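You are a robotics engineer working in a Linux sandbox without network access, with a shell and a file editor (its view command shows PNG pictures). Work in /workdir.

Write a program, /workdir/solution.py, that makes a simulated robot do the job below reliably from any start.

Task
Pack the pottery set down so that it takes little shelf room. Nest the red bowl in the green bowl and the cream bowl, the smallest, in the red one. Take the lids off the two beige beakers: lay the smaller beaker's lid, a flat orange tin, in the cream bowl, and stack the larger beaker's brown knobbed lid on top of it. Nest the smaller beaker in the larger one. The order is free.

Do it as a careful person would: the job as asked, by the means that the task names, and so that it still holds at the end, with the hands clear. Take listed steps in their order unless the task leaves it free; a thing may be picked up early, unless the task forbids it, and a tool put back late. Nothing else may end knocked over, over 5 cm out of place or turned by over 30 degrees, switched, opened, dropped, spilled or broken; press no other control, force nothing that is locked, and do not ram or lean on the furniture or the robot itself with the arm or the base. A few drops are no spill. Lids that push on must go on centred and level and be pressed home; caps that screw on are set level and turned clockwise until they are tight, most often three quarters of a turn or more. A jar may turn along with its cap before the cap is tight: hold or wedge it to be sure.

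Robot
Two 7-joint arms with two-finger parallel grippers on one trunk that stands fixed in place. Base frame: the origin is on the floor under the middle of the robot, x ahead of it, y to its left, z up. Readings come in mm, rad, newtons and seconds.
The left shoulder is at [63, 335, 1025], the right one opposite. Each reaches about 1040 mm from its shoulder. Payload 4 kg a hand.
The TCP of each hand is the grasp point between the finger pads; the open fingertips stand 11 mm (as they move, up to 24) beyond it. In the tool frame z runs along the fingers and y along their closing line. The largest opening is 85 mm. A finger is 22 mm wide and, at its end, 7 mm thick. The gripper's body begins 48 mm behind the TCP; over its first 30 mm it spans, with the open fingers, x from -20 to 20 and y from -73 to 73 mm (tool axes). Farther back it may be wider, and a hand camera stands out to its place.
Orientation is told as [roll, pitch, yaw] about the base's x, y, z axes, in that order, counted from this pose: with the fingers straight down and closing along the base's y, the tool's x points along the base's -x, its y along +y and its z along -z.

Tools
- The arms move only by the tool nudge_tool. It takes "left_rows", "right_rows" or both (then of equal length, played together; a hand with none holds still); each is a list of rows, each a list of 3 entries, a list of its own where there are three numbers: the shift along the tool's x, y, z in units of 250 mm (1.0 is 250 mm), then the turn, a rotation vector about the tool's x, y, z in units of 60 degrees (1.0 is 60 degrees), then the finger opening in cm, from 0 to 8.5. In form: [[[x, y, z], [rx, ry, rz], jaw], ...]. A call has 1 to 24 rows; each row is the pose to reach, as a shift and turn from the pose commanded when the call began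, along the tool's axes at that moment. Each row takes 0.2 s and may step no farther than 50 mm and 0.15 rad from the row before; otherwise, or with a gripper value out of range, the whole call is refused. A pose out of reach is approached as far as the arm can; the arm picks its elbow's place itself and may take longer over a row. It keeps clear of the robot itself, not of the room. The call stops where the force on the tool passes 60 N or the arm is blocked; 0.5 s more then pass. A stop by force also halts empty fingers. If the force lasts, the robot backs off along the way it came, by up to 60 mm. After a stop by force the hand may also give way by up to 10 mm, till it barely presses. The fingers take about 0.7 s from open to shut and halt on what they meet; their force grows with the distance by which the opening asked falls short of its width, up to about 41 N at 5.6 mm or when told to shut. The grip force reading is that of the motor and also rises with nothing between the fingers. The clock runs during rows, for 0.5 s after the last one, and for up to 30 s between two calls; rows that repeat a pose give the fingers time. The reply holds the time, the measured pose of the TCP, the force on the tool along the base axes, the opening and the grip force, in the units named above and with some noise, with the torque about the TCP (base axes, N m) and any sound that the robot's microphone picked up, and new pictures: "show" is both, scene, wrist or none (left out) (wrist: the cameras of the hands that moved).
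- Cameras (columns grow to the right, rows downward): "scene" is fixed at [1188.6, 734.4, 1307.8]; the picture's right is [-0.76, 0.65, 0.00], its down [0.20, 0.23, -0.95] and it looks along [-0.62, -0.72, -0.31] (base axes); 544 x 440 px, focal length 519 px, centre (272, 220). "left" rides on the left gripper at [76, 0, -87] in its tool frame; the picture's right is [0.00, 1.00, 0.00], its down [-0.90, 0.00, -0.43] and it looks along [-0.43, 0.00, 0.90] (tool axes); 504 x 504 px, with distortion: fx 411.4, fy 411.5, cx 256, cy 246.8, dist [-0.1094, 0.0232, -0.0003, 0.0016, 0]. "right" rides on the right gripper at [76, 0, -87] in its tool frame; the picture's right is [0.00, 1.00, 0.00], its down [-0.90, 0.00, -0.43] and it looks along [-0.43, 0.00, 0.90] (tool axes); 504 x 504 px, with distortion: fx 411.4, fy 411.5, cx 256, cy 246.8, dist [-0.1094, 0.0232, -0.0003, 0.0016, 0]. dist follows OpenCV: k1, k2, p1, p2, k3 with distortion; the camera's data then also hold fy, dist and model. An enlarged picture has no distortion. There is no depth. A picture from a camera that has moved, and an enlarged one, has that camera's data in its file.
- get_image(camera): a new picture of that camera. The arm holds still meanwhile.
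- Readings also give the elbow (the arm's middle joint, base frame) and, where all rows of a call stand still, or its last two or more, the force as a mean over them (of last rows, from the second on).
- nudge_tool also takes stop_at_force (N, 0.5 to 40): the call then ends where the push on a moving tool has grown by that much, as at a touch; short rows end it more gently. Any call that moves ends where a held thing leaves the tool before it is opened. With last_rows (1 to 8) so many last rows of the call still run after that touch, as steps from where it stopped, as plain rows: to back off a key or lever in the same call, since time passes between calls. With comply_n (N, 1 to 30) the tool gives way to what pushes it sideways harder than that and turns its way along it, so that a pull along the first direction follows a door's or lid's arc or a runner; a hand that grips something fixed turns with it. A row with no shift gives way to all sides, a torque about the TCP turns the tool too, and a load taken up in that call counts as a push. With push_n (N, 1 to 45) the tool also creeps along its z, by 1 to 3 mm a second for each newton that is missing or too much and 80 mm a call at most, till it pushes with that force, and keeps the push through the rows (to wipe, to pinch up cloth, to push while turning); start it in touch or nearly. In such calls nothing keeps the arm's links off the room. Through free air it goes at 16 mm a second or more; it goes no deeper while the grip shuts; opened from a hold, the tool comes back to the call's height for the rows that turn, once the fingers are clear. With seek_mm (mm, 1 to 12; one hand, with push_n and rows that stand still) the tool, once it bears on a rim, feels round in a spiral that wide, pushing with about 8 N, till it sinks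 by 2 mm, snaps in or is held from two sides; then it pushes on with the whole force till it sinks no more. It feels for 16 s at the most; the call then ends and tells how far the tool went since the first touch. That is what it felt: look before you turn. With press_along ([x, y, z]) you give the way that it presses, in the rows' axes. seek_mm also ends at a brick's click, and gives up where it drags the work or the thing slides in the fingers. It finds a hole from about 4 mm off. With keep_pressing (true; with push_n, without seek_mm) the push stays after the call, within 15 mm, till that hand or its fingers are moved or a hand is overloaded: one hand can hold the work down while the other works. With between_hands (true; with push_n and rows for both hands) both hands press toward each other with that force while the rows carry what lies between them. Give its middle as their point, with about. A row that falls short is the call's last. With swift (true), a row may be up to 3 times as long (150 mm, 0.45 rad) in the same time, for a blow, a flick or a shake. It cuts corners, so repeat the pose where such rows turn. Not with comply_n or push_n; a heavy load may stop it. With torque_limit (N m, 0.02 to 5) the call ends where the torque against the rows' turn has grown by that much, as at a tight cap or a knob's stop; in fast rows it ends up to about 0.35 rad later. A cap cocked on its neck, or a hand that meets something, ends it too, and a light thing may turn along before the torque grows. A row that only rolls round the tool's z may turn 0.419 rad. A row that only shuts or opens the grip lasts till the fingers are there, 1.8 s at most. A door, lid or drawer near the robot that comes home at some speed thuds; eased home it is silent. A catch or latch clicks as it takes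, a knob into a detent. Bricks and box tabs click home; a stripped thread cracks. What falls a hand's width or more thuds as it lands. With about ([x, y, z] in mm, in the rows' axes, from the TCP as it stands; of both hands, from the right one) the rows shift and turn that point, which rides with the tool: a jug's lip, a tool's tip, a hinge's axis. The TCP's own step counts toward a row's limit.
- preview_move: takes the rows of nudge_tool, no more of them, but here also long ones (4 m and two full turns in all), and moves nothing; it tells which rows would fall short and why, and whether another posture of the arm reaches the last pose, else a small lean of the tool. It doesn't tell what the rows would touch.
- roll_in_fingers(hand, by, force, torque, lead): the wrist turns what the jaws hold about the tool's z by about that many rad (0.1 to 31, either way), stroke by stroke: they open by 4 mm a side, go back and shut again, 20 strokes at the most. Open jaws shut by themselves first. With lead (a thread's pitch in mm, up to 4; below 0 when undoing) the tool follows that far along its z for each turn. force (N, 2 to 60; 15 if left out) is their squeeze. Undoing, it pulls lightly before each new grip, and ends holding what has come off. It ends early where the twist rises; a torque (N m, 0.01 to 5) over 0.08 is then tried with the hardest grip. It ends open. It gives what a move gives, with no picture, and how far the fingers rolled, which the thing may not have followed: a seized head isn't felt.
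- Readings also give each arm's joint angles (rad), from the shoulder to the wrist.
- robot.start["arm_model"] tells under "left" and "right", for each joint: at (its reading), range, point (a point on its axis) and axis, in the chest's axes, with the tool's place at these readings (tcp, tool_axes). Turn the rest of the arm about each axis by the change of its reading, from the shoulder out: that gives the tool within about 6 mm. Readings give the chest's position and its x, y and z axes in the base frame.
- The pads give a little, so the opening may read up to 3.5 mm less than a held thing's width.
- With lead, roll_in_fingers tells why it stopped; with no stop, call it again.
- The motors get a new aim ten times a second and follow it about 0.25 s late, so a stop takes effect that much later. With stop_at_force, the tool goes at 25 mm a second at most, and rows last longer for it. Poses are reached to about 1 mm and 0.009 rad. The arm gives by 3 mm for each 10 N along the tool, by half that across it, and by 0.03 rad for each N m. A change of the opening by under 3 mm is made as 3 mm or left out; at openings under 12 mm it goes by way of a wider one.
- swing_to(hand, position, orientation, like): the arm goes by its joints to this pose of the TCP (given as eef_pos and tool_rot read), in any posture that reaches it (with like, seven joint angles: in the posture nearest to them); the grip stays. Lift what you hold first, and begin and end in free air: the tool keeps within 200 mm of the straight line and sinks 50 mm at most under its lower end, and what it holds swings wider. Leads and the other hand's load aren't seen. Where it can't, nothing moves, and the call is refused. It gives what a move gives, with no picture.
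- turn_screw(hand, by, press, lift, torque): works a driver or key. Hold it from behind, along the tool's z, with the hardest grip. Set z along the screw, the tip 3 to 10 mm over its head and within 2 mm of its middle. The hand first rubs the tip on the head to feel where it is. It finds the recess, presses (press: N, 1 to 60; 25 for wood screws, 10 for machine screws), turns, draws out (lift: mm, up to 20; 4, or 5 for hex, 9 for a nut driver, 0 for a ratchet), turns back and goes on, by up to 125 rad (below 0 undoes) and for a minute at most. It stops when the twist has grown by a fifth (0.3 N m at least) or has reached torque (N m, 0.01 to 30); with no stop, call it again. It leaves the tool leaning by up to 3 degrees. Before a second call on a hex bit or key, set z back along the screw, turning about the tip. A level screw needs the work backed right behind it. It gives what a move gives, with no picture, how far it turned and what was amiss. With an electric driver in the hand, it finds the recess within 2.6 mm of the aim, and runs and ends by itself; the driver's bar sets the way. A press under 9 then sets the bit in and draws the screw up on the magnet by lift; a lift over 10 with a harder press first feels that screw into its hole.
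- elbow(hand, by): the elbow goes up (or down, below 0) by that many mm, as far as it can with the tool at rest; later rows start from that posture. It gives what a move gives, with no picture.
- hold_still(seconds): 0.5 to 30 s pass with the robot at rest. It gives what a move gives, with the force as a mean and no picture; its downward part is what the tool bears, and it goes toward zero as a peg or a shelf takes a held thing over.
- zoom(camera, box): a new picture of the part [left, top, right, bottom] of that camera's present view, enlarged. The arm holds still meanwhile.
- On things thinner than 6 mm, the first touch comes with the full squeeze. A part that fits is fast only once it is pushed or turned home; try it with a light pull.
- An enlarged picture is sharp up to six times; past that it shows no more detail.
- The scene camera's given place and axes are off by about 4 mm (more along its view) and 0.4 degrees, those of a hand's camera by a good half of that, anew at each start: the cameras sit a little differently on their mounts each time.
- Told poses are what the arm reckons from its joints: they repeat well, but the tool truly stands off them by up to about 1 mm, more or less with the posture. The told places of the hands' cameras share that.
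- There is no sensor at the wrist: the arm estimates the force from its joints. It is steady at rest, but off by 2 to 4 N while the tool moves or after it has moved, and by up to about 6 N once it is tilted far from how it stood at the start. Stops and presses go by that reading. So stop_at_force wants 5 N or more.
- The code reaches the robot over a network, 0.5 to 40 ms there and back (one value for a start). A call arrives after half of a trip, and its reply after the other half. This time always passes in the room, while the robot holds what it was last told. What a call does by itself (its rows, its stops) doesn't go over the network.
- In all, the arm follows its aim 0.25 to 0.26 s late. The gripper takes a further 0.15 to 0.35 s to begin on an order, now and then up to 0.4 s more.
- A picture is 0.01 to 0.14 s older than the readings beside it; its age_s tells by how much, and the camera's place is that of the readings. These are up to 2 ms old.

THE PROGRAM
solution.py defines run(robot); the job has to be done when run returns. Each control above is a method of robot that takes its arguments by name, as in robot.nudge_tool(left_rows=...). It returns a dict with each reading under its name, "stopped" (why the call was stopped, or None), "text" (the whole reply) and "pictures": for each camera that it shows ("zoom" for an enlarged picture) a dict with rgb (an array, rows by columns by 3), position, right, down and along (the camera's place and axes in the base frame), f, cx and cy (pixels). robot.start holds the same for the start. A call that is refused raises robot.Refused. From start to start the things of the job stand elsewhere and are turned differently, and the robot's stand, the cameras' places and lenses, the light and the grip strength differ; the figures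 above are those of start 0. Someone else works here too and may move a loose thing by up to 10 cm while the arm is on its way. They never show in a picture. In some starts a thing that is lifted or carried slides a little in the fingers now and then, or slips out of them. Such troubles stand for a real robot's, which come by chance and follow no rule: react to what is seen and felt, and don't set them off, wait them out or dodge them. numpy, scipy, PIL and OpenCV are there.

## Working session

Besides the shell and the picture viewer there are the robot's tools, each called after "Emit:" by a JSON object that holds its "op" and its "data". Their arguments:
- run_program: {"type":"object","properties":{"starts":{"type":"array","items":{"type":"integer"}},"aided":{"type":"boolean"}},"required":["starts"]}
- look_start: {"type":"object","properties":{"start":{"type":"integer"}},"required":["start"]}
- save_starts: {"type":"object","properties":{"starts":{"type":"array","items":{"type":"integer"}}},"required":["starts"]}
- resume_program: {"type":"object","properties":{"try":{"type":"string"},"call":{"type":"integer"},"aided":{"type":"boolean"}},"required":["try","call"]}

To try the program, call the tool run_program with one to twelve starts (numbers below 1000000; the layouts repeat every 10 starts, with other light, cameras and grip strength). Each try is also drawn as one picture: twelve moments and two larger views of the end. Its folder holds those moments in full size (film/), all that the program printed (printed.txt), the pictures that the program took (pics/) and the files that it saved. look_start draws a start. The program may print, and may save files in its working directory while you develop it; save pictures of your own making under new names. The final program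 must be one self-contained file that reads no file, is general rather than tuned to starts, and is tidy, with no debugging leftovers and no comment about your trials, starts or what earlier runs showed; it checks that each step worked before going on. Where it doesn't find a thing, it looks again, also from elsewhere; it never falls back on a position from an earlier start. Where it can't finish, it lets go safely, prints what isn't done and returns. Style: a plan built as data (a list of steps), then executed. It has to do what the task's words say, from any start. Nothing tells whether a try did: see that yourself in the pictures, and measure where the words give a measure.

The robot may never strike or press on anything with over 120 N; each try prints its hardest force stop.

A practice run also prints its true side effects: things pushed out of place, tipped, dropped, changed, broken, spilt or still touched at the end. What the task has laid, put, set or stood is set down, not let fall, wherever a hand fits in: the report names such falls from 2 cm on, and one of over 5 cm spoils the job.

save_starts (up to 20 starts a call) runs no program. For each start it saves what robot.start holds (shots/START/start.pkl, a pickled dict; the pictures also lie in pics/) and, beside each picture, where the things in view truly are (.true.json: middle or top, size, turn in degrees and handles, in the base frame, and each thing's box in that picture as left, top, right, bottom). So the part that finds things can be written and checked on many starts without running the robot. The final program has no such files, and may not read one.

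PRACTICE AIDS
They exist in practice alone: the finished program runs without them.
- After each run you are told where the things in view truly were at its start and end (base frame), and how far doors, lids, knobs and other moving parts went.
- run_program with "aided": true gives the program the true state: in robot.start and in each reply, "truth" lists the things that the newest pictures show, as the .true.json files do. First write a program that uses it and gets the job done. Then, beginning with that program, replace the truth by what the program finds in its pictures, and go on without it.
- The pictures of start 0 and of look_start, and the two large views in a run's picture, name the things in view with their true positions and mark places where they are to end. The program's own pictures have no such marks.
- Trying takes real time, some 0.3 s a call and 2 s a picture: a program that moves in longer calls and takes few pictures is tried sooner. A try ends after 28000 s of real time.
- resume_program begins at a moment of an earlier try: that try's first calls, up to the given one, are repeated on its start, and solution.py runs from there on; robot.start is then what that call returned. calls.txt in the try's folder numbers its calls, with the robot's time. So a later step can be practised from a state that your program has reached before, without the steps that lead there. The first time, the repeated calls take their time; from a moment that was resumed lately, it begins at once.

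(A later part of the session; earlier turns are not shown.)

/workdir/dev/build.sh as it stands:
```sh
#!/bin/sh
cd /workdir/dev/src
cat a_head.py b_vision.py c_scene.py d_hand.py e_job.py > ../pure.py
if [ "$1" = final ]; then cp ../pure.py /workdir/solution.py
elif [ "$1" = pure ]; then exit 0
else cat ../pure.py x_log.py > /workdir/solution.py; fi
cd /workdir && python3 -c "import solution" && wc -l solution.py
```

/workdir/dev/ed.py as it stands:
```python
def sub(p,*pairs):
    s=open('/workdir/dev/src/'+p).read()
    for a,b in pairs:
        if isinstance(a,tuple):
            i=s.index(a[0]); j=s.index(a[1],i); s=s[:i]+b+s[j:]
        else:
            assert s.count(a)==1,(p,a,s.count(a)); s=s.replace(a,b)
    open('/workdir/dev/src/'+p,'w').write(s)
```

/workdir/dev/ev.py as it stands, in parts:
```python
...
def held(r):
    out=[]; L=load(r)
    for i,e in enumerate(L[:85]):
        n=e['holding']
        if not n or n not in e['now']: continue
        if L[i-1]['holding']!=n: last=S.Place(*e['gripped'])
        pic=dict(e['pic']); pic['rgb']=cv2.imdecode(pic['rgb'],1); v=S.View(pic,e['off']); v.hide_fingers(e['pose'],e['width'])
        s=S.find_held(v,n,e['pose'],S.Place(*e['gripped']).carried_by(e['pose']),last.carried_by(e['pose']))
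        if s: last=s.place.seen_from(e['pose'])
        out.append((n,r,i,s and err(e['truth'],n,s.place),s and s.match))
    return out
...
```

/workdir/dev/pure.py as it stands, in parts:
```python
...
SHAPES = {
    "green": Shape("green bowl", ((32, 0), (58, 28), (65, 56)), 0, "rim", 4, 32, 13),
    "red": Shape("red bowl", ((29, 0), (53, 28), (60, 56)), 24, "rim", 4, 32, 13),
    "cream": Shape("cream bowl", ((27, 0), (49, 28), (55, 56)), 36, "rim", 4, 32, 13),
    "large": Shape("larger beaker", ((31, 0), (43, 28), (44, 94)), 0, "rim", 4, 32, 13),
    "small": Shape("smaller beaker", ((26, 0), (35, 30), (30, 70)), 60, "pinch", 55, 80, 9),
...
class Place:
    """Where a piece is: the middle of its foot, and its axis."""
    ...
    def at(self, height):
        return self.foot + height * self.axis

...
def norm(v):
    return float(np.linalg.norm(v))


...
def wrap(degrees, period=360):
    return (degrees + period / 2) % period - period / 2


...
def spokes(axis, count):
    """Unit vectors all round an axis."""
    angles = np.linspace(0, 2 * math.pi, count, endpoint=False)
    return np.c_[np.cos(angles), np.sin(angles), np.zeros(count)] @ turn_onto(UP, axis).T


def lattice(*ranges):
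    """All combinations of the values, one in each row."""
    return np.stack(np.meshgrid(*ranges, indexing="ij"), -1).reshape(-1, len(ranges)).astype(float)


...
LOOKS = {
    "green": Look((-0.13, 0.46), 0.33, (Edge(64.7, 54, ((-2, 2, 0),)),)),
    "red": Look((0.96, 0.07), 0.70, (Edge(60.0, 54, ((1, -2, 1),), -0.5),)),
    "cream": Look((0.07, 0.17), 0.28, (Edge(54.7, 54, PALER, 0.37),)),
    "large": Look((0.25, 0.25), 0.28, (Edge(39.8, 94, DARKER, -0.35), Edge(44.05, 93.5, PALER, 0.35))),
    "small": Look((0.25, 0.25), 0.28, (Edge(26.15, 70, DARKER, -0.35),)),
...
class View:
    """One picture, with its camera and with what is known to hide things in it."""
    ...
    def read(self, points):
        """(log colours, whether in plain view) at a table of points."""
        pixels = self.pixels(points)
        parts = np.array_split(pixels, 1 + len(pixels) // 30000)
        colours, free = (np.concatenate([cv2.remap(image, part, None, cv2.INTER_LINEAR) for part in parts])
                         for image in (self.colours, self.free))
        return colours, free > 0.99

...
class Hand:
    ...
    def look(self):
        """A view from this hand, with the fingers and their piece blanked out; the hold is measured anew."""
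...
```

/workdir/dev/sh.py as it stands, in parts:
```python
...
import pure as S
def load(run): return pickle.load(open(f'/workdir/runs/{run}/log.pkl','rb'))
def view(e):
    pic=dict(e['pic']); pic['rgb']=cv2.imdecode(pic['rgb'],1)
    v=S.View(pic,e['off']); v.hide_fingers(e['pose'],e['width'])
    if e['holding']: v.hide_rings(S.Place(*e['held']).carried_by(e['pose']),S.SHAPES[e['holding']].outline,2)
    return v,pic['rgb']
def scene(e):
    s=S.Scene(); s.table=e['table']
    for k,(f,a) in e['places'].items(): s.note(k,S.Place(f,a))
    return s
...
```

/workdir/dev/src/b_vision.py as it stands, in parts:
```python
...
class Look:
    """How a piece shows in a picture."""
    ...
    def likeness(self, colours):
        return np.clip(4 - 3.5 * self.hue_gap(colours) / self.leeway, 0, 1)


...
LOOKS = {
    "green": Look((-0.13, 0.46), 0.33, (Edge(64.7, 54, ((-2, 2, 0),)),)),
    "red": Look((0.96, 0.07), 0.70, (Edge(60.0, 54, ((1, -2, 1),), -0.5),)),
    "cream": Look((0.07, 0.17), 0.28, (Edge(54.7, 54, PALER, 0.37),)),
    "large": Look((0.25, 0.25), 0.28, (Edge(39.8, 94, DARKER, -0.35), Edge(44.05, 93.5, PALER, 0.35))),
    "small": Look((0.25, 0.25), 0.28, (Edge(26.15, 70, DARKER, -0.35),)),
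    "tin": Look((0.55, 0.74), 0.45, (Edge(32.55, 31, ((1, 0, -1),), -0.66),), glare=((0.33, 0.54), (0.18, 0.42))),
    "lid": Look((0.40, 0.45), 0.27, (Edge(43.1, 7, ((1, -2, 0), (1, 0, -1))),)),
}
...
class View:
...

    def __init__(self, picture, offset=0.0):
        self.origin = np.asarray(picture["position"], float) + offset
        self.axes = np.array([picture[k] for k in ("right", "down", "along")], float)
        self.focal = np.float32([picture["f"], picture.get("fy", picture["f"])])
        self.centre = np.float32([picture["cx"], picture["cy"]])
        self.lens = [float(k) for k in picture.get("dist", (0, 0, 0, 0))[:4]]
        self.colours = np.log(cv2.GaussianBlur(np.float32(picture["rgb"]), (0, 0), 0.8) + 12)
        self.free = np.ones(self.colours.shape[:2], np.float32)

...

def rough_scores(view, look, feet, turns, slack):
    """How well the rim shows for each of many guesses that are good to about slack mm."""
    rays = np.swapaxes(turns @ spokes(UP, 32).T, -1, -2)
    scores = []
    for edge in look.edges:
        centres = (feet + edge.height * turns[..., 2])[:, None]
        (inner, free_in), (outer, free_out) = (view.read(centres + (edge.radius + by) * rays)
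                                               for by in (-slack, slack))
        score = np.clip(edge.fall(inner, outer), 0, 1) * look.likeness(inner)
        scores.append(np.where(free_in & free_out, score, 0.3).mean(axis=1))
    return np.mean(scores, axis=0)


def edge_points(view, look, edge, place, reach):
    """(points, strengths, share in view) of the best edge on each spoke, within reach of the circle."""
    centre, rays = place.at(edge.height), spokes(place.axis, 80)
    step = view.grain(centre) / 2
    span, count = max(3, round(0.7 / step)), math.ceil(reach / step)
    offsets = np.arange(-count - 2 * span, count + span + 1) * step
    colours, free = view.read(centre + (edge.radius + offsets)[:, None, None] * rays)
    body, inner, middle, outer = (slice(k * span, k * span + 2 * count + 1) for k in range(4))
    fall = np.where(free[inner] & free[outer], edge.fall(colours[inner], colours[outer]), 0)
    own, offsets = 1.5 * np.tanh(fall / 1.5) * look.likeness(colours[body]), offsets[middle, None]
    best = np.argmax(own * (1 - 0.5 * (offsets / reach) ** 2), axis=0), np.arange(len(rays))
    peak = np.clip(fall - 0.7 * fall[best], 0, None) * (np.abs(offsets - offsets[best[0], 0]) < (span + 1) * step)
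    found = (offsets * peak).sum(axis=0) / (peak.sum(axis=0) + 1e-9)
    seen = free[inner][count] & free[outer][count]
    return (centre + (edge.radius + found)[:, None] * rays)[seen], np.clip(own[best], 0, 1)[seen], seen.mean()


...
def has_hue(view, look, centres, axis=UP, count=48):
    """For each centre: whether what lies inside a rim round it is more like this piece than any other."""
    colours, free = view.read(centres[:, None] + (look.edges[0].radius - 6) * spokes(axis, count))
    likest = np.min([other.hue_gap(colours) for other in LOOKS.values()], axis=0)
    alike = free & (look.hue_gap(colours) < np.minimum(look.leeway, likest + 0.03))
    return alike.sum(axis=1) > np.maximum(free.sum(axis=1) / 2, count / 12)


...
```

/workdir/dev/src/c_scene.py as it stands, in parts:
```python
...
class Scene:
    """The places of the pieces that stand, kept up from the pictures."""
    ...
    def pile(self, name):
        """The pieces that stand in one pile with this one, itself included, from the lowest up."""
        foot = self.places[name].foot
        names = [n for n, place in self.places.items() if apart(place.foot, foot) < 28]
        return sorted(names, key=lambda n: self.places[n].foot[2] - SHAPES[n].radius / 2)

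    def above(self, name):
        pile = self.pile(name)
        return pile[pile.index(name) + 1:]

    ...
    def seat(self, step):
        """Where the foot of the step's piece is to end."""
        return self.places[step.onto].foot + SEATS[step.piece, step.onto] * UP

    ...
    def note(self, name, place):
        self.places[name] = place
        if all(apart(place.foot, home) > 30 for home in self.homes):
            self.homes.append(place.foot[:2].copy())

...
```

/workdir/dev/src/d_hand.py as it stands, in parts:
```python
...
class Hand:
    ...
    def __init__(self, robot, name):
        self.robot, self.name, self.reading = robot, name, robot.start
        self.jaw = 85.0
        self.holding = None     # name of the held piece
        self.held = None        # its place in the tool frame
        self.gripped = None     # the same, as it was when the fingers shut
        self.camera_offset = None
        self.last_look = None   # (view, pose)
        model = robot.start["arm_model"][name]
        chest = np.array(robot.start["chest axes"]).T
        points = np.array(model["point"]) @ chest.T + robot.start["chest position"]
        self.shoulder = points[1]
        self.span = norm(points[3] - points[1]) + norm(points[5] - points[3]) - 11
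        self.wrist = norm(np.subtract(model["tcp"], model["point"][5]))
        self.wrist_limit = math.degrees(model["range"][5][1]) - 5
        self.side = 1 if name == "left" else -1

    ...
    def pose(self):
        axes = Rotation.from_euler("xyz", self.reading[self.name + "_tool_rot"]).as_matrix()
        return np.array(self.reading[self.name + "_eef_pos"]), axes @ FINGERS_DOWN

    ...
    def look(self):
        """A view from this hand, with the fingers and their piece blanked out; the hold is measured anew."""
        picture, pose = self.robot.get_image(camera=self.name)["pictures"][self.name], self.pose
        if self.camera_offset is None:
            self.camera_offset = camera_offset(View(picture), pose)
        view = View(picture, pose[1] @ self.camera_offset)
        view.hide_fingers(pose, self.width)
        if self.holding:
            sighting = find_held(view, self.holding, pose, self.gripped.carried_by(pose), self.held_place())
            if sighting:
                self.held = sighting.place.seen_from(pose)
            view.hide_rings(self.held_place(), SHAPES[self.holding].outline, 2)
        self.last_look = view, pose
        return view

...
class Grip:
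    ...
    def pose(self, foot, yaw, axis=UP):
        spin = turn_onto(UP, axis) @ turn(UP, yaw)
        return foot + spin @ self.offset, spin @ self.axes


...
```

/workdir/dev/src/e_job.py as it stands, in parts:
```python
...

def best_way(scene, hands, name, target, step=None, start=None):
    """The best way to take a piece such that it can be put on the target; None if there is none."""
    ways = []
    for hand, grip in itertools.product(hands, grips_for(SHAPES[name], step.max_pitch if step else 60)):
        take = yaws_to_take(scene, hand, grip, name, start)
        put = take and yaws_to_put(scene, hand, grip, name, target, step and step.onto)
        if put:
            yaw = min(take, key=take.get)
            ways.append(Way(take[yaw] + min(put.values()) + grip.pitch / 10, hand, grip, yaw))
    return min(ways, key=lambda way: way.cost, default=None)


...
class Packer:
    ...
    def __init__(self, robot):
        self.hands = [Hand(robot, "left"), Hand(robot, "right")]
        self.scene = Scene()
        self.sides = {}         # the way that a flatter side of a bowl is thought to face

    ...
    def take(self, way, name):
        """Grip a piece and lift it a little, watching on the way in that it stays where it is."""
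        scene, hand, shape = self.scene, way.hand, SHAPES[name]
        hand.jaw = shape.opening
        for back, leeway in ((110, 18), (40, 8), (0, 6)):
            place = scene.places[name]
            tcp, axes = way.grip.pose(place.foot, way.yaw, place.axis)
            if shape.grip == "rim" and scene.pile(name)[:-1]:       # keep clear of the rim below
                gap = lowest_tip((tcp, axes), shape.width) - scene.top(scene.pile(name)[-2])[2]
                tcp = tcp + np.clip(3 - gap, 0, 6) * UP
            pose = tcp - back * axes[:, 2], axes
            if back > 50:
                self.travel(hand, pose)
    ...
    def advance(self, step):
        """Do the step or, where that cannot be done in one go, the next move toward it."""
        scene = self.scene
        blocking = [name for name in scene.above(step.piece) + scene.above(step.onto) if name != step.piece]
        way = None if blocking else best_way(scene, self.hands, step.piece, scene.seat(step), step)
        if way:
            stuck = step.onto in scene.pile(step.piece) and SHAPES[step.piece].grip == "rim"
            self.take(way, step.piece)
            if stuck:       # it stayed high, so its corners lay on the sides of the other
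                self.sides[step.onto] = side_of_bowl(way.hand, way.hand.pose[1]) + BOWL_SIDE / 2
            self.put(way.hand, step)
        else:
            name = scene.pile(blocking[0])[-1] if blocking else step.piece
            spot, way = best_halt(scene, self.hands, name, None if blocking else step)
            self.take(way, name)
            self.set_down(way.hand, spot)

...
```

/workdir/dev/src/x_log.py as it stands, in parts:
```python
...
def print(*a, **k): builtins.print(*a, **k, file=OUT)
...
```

```bash
cd /workdir/dev; cat > d8.py <<'E'
from sh import *
import glob,os
runs=[os.path.basename(p) for a in sys.argv[1:] for p in sorted(glob.glob(f'/workdir/runs/{a}*'))]
hue=lambda m:np.array([m[0]-m[1],m[1]-m[2]])
D={}
for r in runs:
    L=load(r); ref={}
    for i,e in enumerate(L[:60]):
        pic=dict(e['pic']); pic['rgb']=cv2.imdecode(pic['rgb'],1); v0=S.View(pic,e['off']); v,_=view(e); tcp,ax=e['pose']
        if e['hand'] not in ref:
            pad=np.vstack([np.linspace((11,s*46,-20),(11,s*46,2),12) for s in(1,-1)]); pd=hue(np.median(v0.read((tcp+pad@ax.T)[None])[0][0],axis=0))
            col,free=v.read(S.lattice(np.arange(620,850,10),np.arange(-600,700,10),[850])[None]); tb=hue(np.median(col[free],axis=0))
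            top=hue(np.median(v0.colours[:280].reshape(-1,3),axis=0))
            ref[e['hand']]=dict(pad=pd,table=tb,top=top)
        sc=S.Scene(); sc.table=850
        for n in S.SHAPES:
            if n in e['truth']: sc.note(n,S.Place(np.array(e['truth'][n]['centre'])-S.SHAPES[n].height/2*S.UP))
        for n in sc.places:
            if n not in e['now'] or sc.above(n) or n==e['holding'] or (n=='large' and 'small' in sc.pile(n)) or e['now'][n]['tilt']>15: continue
            ed=S.LOOKS[n].edges[0]; col,free=v.read(sc.places[n].at(ed.height)+(ed.radius-6)*S.spokes(S.UP,48)[None])
            if free.mean()>0.6 and (e['kind']!='bring' or L[i+1]['kind']!='lower'): D.setdefault(n,[]).append((hue(np.median(col[free],axis=0)),ref[e['hand']],r,i))
for n,X in D.items():
    H=np.array([x[0] for x in X]); s=f'{n:6} n {len(H)} mean {np.round(H.mean(0),2)} sd {np.round(H.std(0),3)} max {np.linalg.norm(H-H.mean(0),axis=1).max():.2f}'
    for k in('pad','table','top'):
        Rf=np.array([x[1][k] for x in X]); G=H-Rf; s+=f' | {k} {np.round(G.std(0),3)} {np.linalg.norm(G-G.mean(0),axis=1).max():.2f}'
    print(s)
for k in('pad','table','top'):
    Rf=np.array([x[1][k] for x in D['red']]); print(k,Rf.mean(0),Rf.min(0),Rf.max(0))
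print([(x[3],np.round(x[0],2)) for x in D['cream'] if x[2].endswith('t71')][:8])
E
python3 d8.py 017 022; python3 sh.py 022_start71 0 12 >/dev/null
```

```text
cream  n 196 mean [0.09 0.2 ] sd [0.039 0.047] max 0.16 | pad [0.019 0.02 ] 0.10 | table [0.015 0.013] 0.09 | top [0.016 0.015] 0.09
red    n 186 mean [0.97 0.14] sd [0.061 0.045] max 0.18 | pad [0.053 0.023] 0.12 | table [0.055 0.018] 0.14 | top [0.056 0.022] 0.14
tin    n 201 mean [0.49 0.74] sd [0.095 0.11 ] max 0.38 | pad [0.094 0.1  ] 0.36 | table [0.09  0.099] 0.35 | top [0.089 0.096] 0.34
green  n 66 mean [-0.14  0.57] sd [0.042 0.049] max 0.16 | pad [0.023 0.033] 0.09 | table [0.026 0.026] 0.06 | top [0.029 0.028] 0.07
lid    n 211 mean [0.42 0.48] sd [0.038 0.051] max 0.18 | pad [0.024 0.039] 0.18 | table [0.02  0.035] 0.13 | top [0.022 0.037] 0.13
small  n 138 mean [0.28 0.27] sd [0.039 0.041] max 0.17 | pad [0.022 0.029] 0.12 | table [0.021 0.02 ] 0.08 | top [0.024 0.024] 0.10
large  n 21 mean [0.26 0.28] sd [0.039 0.043] max 0.12 | pad [0.025 0.034] 0.09 | table [0.021 0.022] 0.07 | top [0.026 0.029] 0.08
pad [0.03174822 0.0423261 ] [-0.04533148 -0.0395298 ] [0.08098793 0.11797523]
table [0.31874496 0.468973  ] [0.24427128 0.33885384] [0.38568497 0.54014206]
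top [0.31067356 0.46214658] [0.24176359 0.34193277] [0.38308525 0.53250027]
[(0, array([0.14, 0.27], dtype=float32)), (1, array([0.14, 0.27], dtype=float32)), (12, array([0.15, 0.27], dtype=float32)), (13, array([0.14, 0.27], dtype=float32)), (14, array([0.15, 0.27], dtype=float32)), (17, array([0.13, 0.27], dtype=float32)), (18, array([0.15, 0.28], dtype=float32)), (19, array([0.15, 0.27], dtype=float32))]
```

View /tmp/m.png

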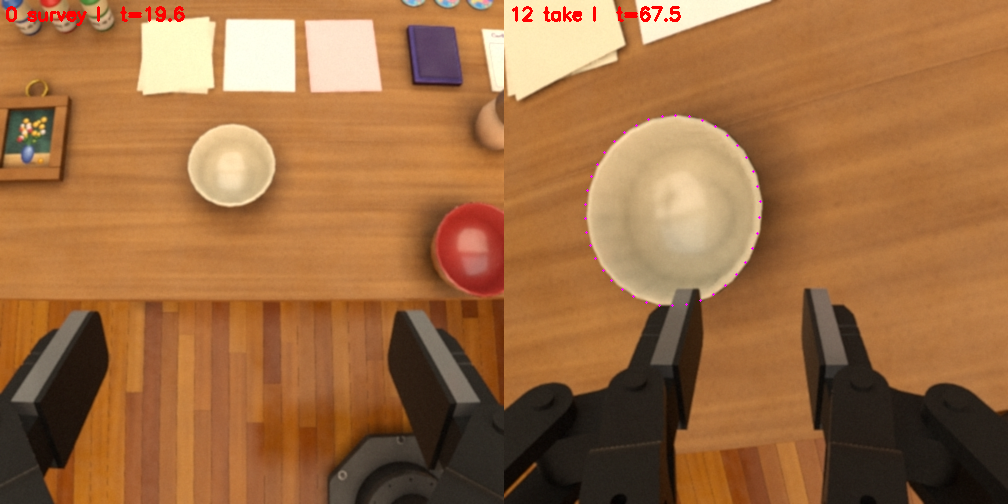

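```bash
cd /workdir/dev; python3 - <<'E'
from ed import sub
sub('b_vision.py',
 ('def __init__(self, picture, offset=0.0):','def __init__(self, picture, offset=0.0, cast=0.0):'),
 ('(0, 0), 0.8) + 12)','(0, 0), 0.8) + 12) - np.float32(cast)'),
 ('def rough_scores(','''def colour_cast(view, pose):
    """What light and camera add to log R, G, B, judged by the grey flanks of the open fingers."""
    flanks = lattice([11], [-46, 46], np.arange(-20, 3, 2))
    grey = np.median(view.read((pose[0] + flanks @ pose[1].T)[None])[0][0], axis=0)
    return np.clip(grey - grey[0], -0.3, 0.3)


def rough_scores('''),
 ('Look((-0.13, 0.46), 0.33','Look((-0.16, 0.50), 0.33'),
 ('Look((0.96, 0.07), 0.70','Look((0.95, 0.09), 0.70'),
 ('Look((0.07, 0.17), 0.28','Look((0.06, 0.16), 0.28'),
 ('"large": Look((0.25, 0.25)','"large": Look((0.24, 0.24)'),
 ('"small": Look((0.25, 0.25)','"small": Look((0.24, 0.24)'),
 ('Look((0.55, 0.74), 0.45','Look((0.53, 0.73), 0.45'),
 ('Look((0.40, 0.45), 0.27','Look((0.39, 0.44), 0.27'),
 ('glare=((0.33, 0.54), (0.18, 0.42))','glare=((0.31, 0.52), (0.16, 0.40))'),
 ('likest + 0.03','likest + 0.05'))
sub('d_hand.py',
 ('        self.camera_offset = None\n','        self.camera_offset = self.colour_cast = None\n'),
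 ('''        view = View(picture, pose[1] @ self.camera_offset)
''','''            self.colour_cast = colour_cast(View(picture, pose[1] @ self.camera_offset), pose)
        view = View(picture, pose[1] @ self.camera_offset, self.colour_cast)
'''))
sub('e_job.py',
 ('''def best_way(scene, hands, name, target, step=None, start=None):
    """The best way to take a piece such that it can be put on the target; None if there is none."""
''','''def best_way(scene, hands, name, target, step=None, start=None, tried=()):
    """The best way to take a piece such that it can be put on the target, unlike those tried before."""
'''),
 ('''        if put:
''','''        if put:
            for yaw, way in itertools.product(take, tried):
                take[yaw] += way.hand is hand and abs(wrap(way.yaw - yaw)) < 25
'''),
 ('''        self.sides = {} ''','''        self.tried = {name: [] for name in SHAPES}      # the ways in which each piece was approached
        self.sides = {} '''),
 ('''        hand.jaw = shape.opening
''','''        self.tried[name].append(way)
        hand.jaw = shape.opening
'''),
 ('''        way = None if blocking else best_way(scene, self.hands, step.piece, scene.seat(step), step)
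''','''        way = not blocking and best_way(scene, self.hands, step.piece, scene.seat(step), step,
                                        tried=self.tried[step.piece])
'''))
s=open('sh.py').read()
s=s.replace("def load(run): return pickle.load(open(f'/workdir/runs/{run}/log.pkl','rb'))","""def load(run):
    L=pickle.load(open(f'/workdir/runs/{run}/log.pkl','rb')); c={}
    for e in L:
        if e['hand'] not in c:
            pic=dict(e['pic']); pic['rgb']=cv2.imdecode(pic['rgb'],1); c[e['hand']]=S.colour_cast(S.View(pic,e['off']),e['pose'])
        e['cast']=c[e['hand']]
    return L""").replace("v=S.View(pic,e['off']); v.hide","v=S.View(pic,e['off'],e['cast']); v.hide")
open('sh.py','w').write(s)
s=open('ev.py').read().replace("v=S.View(pic,e['off']);","v=S.View(pic,e['off'],e['cast']);"); open('ev.py','w').write(s)
E
./build.sh; ls ../runs | tail -30 | tr '\n' ' '; python3 ev.py at 015 017 022; python3 ev.py held 015 017 022;  python3 ev.py survey 017 022
```

```text
1433 solution.py
015_start3 015_start4 015_start5 015_start6 015_start7 015_start8 015_start9 016_start9 017_start10 017_start11 017_start12 017_start13 017_start14 017_start15 017_start16 017_start17 017_start18 017_start19 022_start10 022_start15 022_start32 022_start47 022_start52 022_start55 022_start69 022_start71 022_start80 022_start81 022_start92 022_start96 cream    n 106 lost 0 mean [0.5 0.1 0.2] rms [0.8 0.8 0.7] bad 0:
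cream/p  n 100 lost 0 mean [0.2 0.2 0.2] rms [0.9 0.9 0.8] bad 1: 015/0#28(-4,3,-1)
green    n 34 lost 0 mean [-0.  -0.1  0.3] rms [0.6 1.  0.4] bad 0:
large    n 36 lost 0 mean [ 0.1  0.1 -0.1] rms [0.6 0.9 0.7] bad 0:
lid      n 9 lost 0 mean [-0.3  0.1  0.8] rms [0.7 0.5 1.3] bad 0:
lid/p    n 237 lost 5 mean [-0.  -0.1  0.8] rms [0.8 1.1 1.9] bad 12: 015/0#12 017/10#43 017/14#47(1,-0,5) 017/14#60(1,-1,12) 017/14#68(1,-2,9) 017/14#76(0,-2,8) 017/14#84(-5,-7,8)
red      n 100 lost 0 mean [ 0.1 -0.   0.2] rms [0.6 0.8 0.6] bad 0:
red/p    n 96 lost 0 mean [-0.2 -0.   0.6] rms [1. 1. 1.] bad 0:
small    n 141 lost 3 mean [-0.6 -0.6  0.2] rms [3.1 3.2 1.2] bad 5: 015/0#51 017/11#42 017/11#50(-25,-26,-2) 017/19#30 022/81#32(-25,-26,-2)
small/p  n 63 lost 0 mean [ 0.2  0.1 -0.9] rms [0.8 1.  1.8] bad 1: 015/0#68(-2,-1,-4)
tin/p    n 183 lost 1 mean [ 0.1 -0.1  0.1] rms [0.8 0.8 1.1] bad 1: 017/18#39
cream    n 134 lost 0 mean [0.3 0.  0.2] rms [1.3 1.1 1.6] bad 4: 015/0#21(-5,-0,8) 015/0#22(-4,3,8) 015/0#23(-4,2,8) 015/0#24(-4,3,7)
lid      n 132 lost 0 mean [-0.2 -0.2  0.8] rms [0.5 0.7 1. ] bad 0:
red      n 141 lost 0 mean [0.6 0.4 0. ] rms [1.6 1.4 1. ] bad 1: 017/19#10(-4,-1,4)
small    n 138 lost 0 mean [ 0.2 -0.3 -0.6] rms [0.6 0.7 1.9] bad 2: 015/0#64(-0,0,-10) 022/80#46(1,-1,-7)
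tin      n 116 lost 0 mean [ 0.3 -0.1 -0.2] rms [0.5 0.5 0.7] bad 0:
cream    n 31 lost 0 mean [0.7 0.3 1. ] rms [1.5 1.3 2. ] bad 0:
green    n 31 lost 0 mean [0.1 0.6 0.4] rms [1.5 1.7 1.1] bad 0:
large    n 30 lost 0 mean [0.3 0.7 0.2] rms [0.9 1.9 1.2] bad 0:
lid      n 31 lost 0 mean [0.3 0.8 0.3] rms [0.9 1.9 1.4] bad 0:
red      n 31 lost 0 mean [0.3 0.4 0.4] rms [1.5 1.1 1.3] bad 0:
small    n 31 lost 0 mean [1.1 0.5 0.3] rms [3.1 1.3 1.3] bad 1: 017/10#46(14,2,1)
tin      n 31 lost 0 mean [0.6 0.6 0.1] rms [1.7 1.4 1.3] bad 0:
```

```bash
cd /workdir/dev; python3 - <<'E'
from ed import sub
sub('b_vision.py',
 ('    own, offsets = 1.5 * np.tanh(fall / 1.5) * look.likeness(colours[body]), offsets[middle, None]\n','''    likeness = look.likeness(colours)
    own = 1.5 * np.tanh(fall / 1.5) * likeness[body] * (0.5 + 0.5 * likeness[inner])
    offsets = offsets[middle, None]
'''))
E
./build.sh pure; python3 ev.py at 015 017 022; python3 ev.py held 015 017 022; python3 sh.py 022_start81 32 33
```

```text
cream    n 106 lost 0 mean [0.5 0.1 0.2] rms [0.8 0.8 0.7] bad 0:
cream/p  n 100 lost 0 mean [0.2 0.2 0.2] rms [0.9 0.9 0.8] bad 1: 015/0#28(-4,3,-1)
green    n 34 lost 0 mean [-0.  -0.1  0.3] rms [0.6 1.  0.4] bad 0:
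large    n 36 lost 0 mean [ 0.2  0.1 -0.1] rms [0.6 0.9 0.7] bad 0:
lid      n 9 lost 0 mean [-0.3  0.1  0.8] rms [0.7 0.5 1.3] bad 0:
lid/p    n 237 lost 5 mean [-0.  -0.1  0.6] rms [0.7 1.  1.3] bad 6: 015/0#12 017/10#43 017/14#47(1,-0,5) 017/19#52 022/10#12 022/81#40
red      n 100 lost 0 mean [0.1 0.  0.2] rms [0.6 0.8 0.6] bad 0:
red/p    n 96 lost 0 mean [-0.2 -0.   0.6] rms [1. 1. 1.] bad 0:
small    n 141 lost 3 mean [-0.6 -0.6  0.2] rms [3.1 3.2 1.2] bad 5: 015/0#51 017/11#42 017/11#50(-25,-26,-2) 017/19#30 022/81#32(-25,-26,-2)
small/p  n 63 lost 0 mean [ 0.2  0.1 -0.9] rms [0.8 1.  1.8] bad 1: 015/0#68(-2,-1,-4)
tin/p    n 183 lost 1 mean [ 0.1 -0.1  0.1] rms [0.8 0.8 1.1] bad 1: 017/18#39
cream    n 134 lost 0 mean [0.3 0.  0.2] rms [1.3 1.1 1.6] bad 4: 015/0#21(-5,-0,8) 015/0#22(-4,3,8) 015/0#23(-4,2,8) 015/0#24(-4,3,7)
lid      n 132 lost 0 mean [-0.2 -0.2  0.7] rms [0.5 0.7 1. ] bad 0:
red      n 141 lost 0 mean [ 0.7  0.4 -0. ] rms [1.7 1.4 1. ] bad 0:
small    n 138 lost 0 mean [ 0.2 -0.3 -0.6] rms [0.6 0.7 1.9] bad 2: 015/0#64(-0,0,-10) 022/80#46(1,-1,-7)
tin      n 116 lost 0 mean [ 0.3 -0.1 -0.2] rms [0.5 0.5 0.7] bad 0:
32 bring [730. -13. 980.] {'red': [799, -67, 884], 'green': [799, -67, 878], 'cream': [799, -67, 890], 'tin': [798, -67, 895], 'lid': [733, -11, 949], 'small': [861, 103, 885], 'large': [805, -236, 897]}
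33 bring [795. -68. 979.] {'red': [799, -67, 884], 'green': [799, -67, 878], 'cream': [799, -67, 890], 'tin': [798, -67, 895], 'lid': [798, -67, 947], 'small': [861, 103, 885], 'large': [805, -236, 897]}
```

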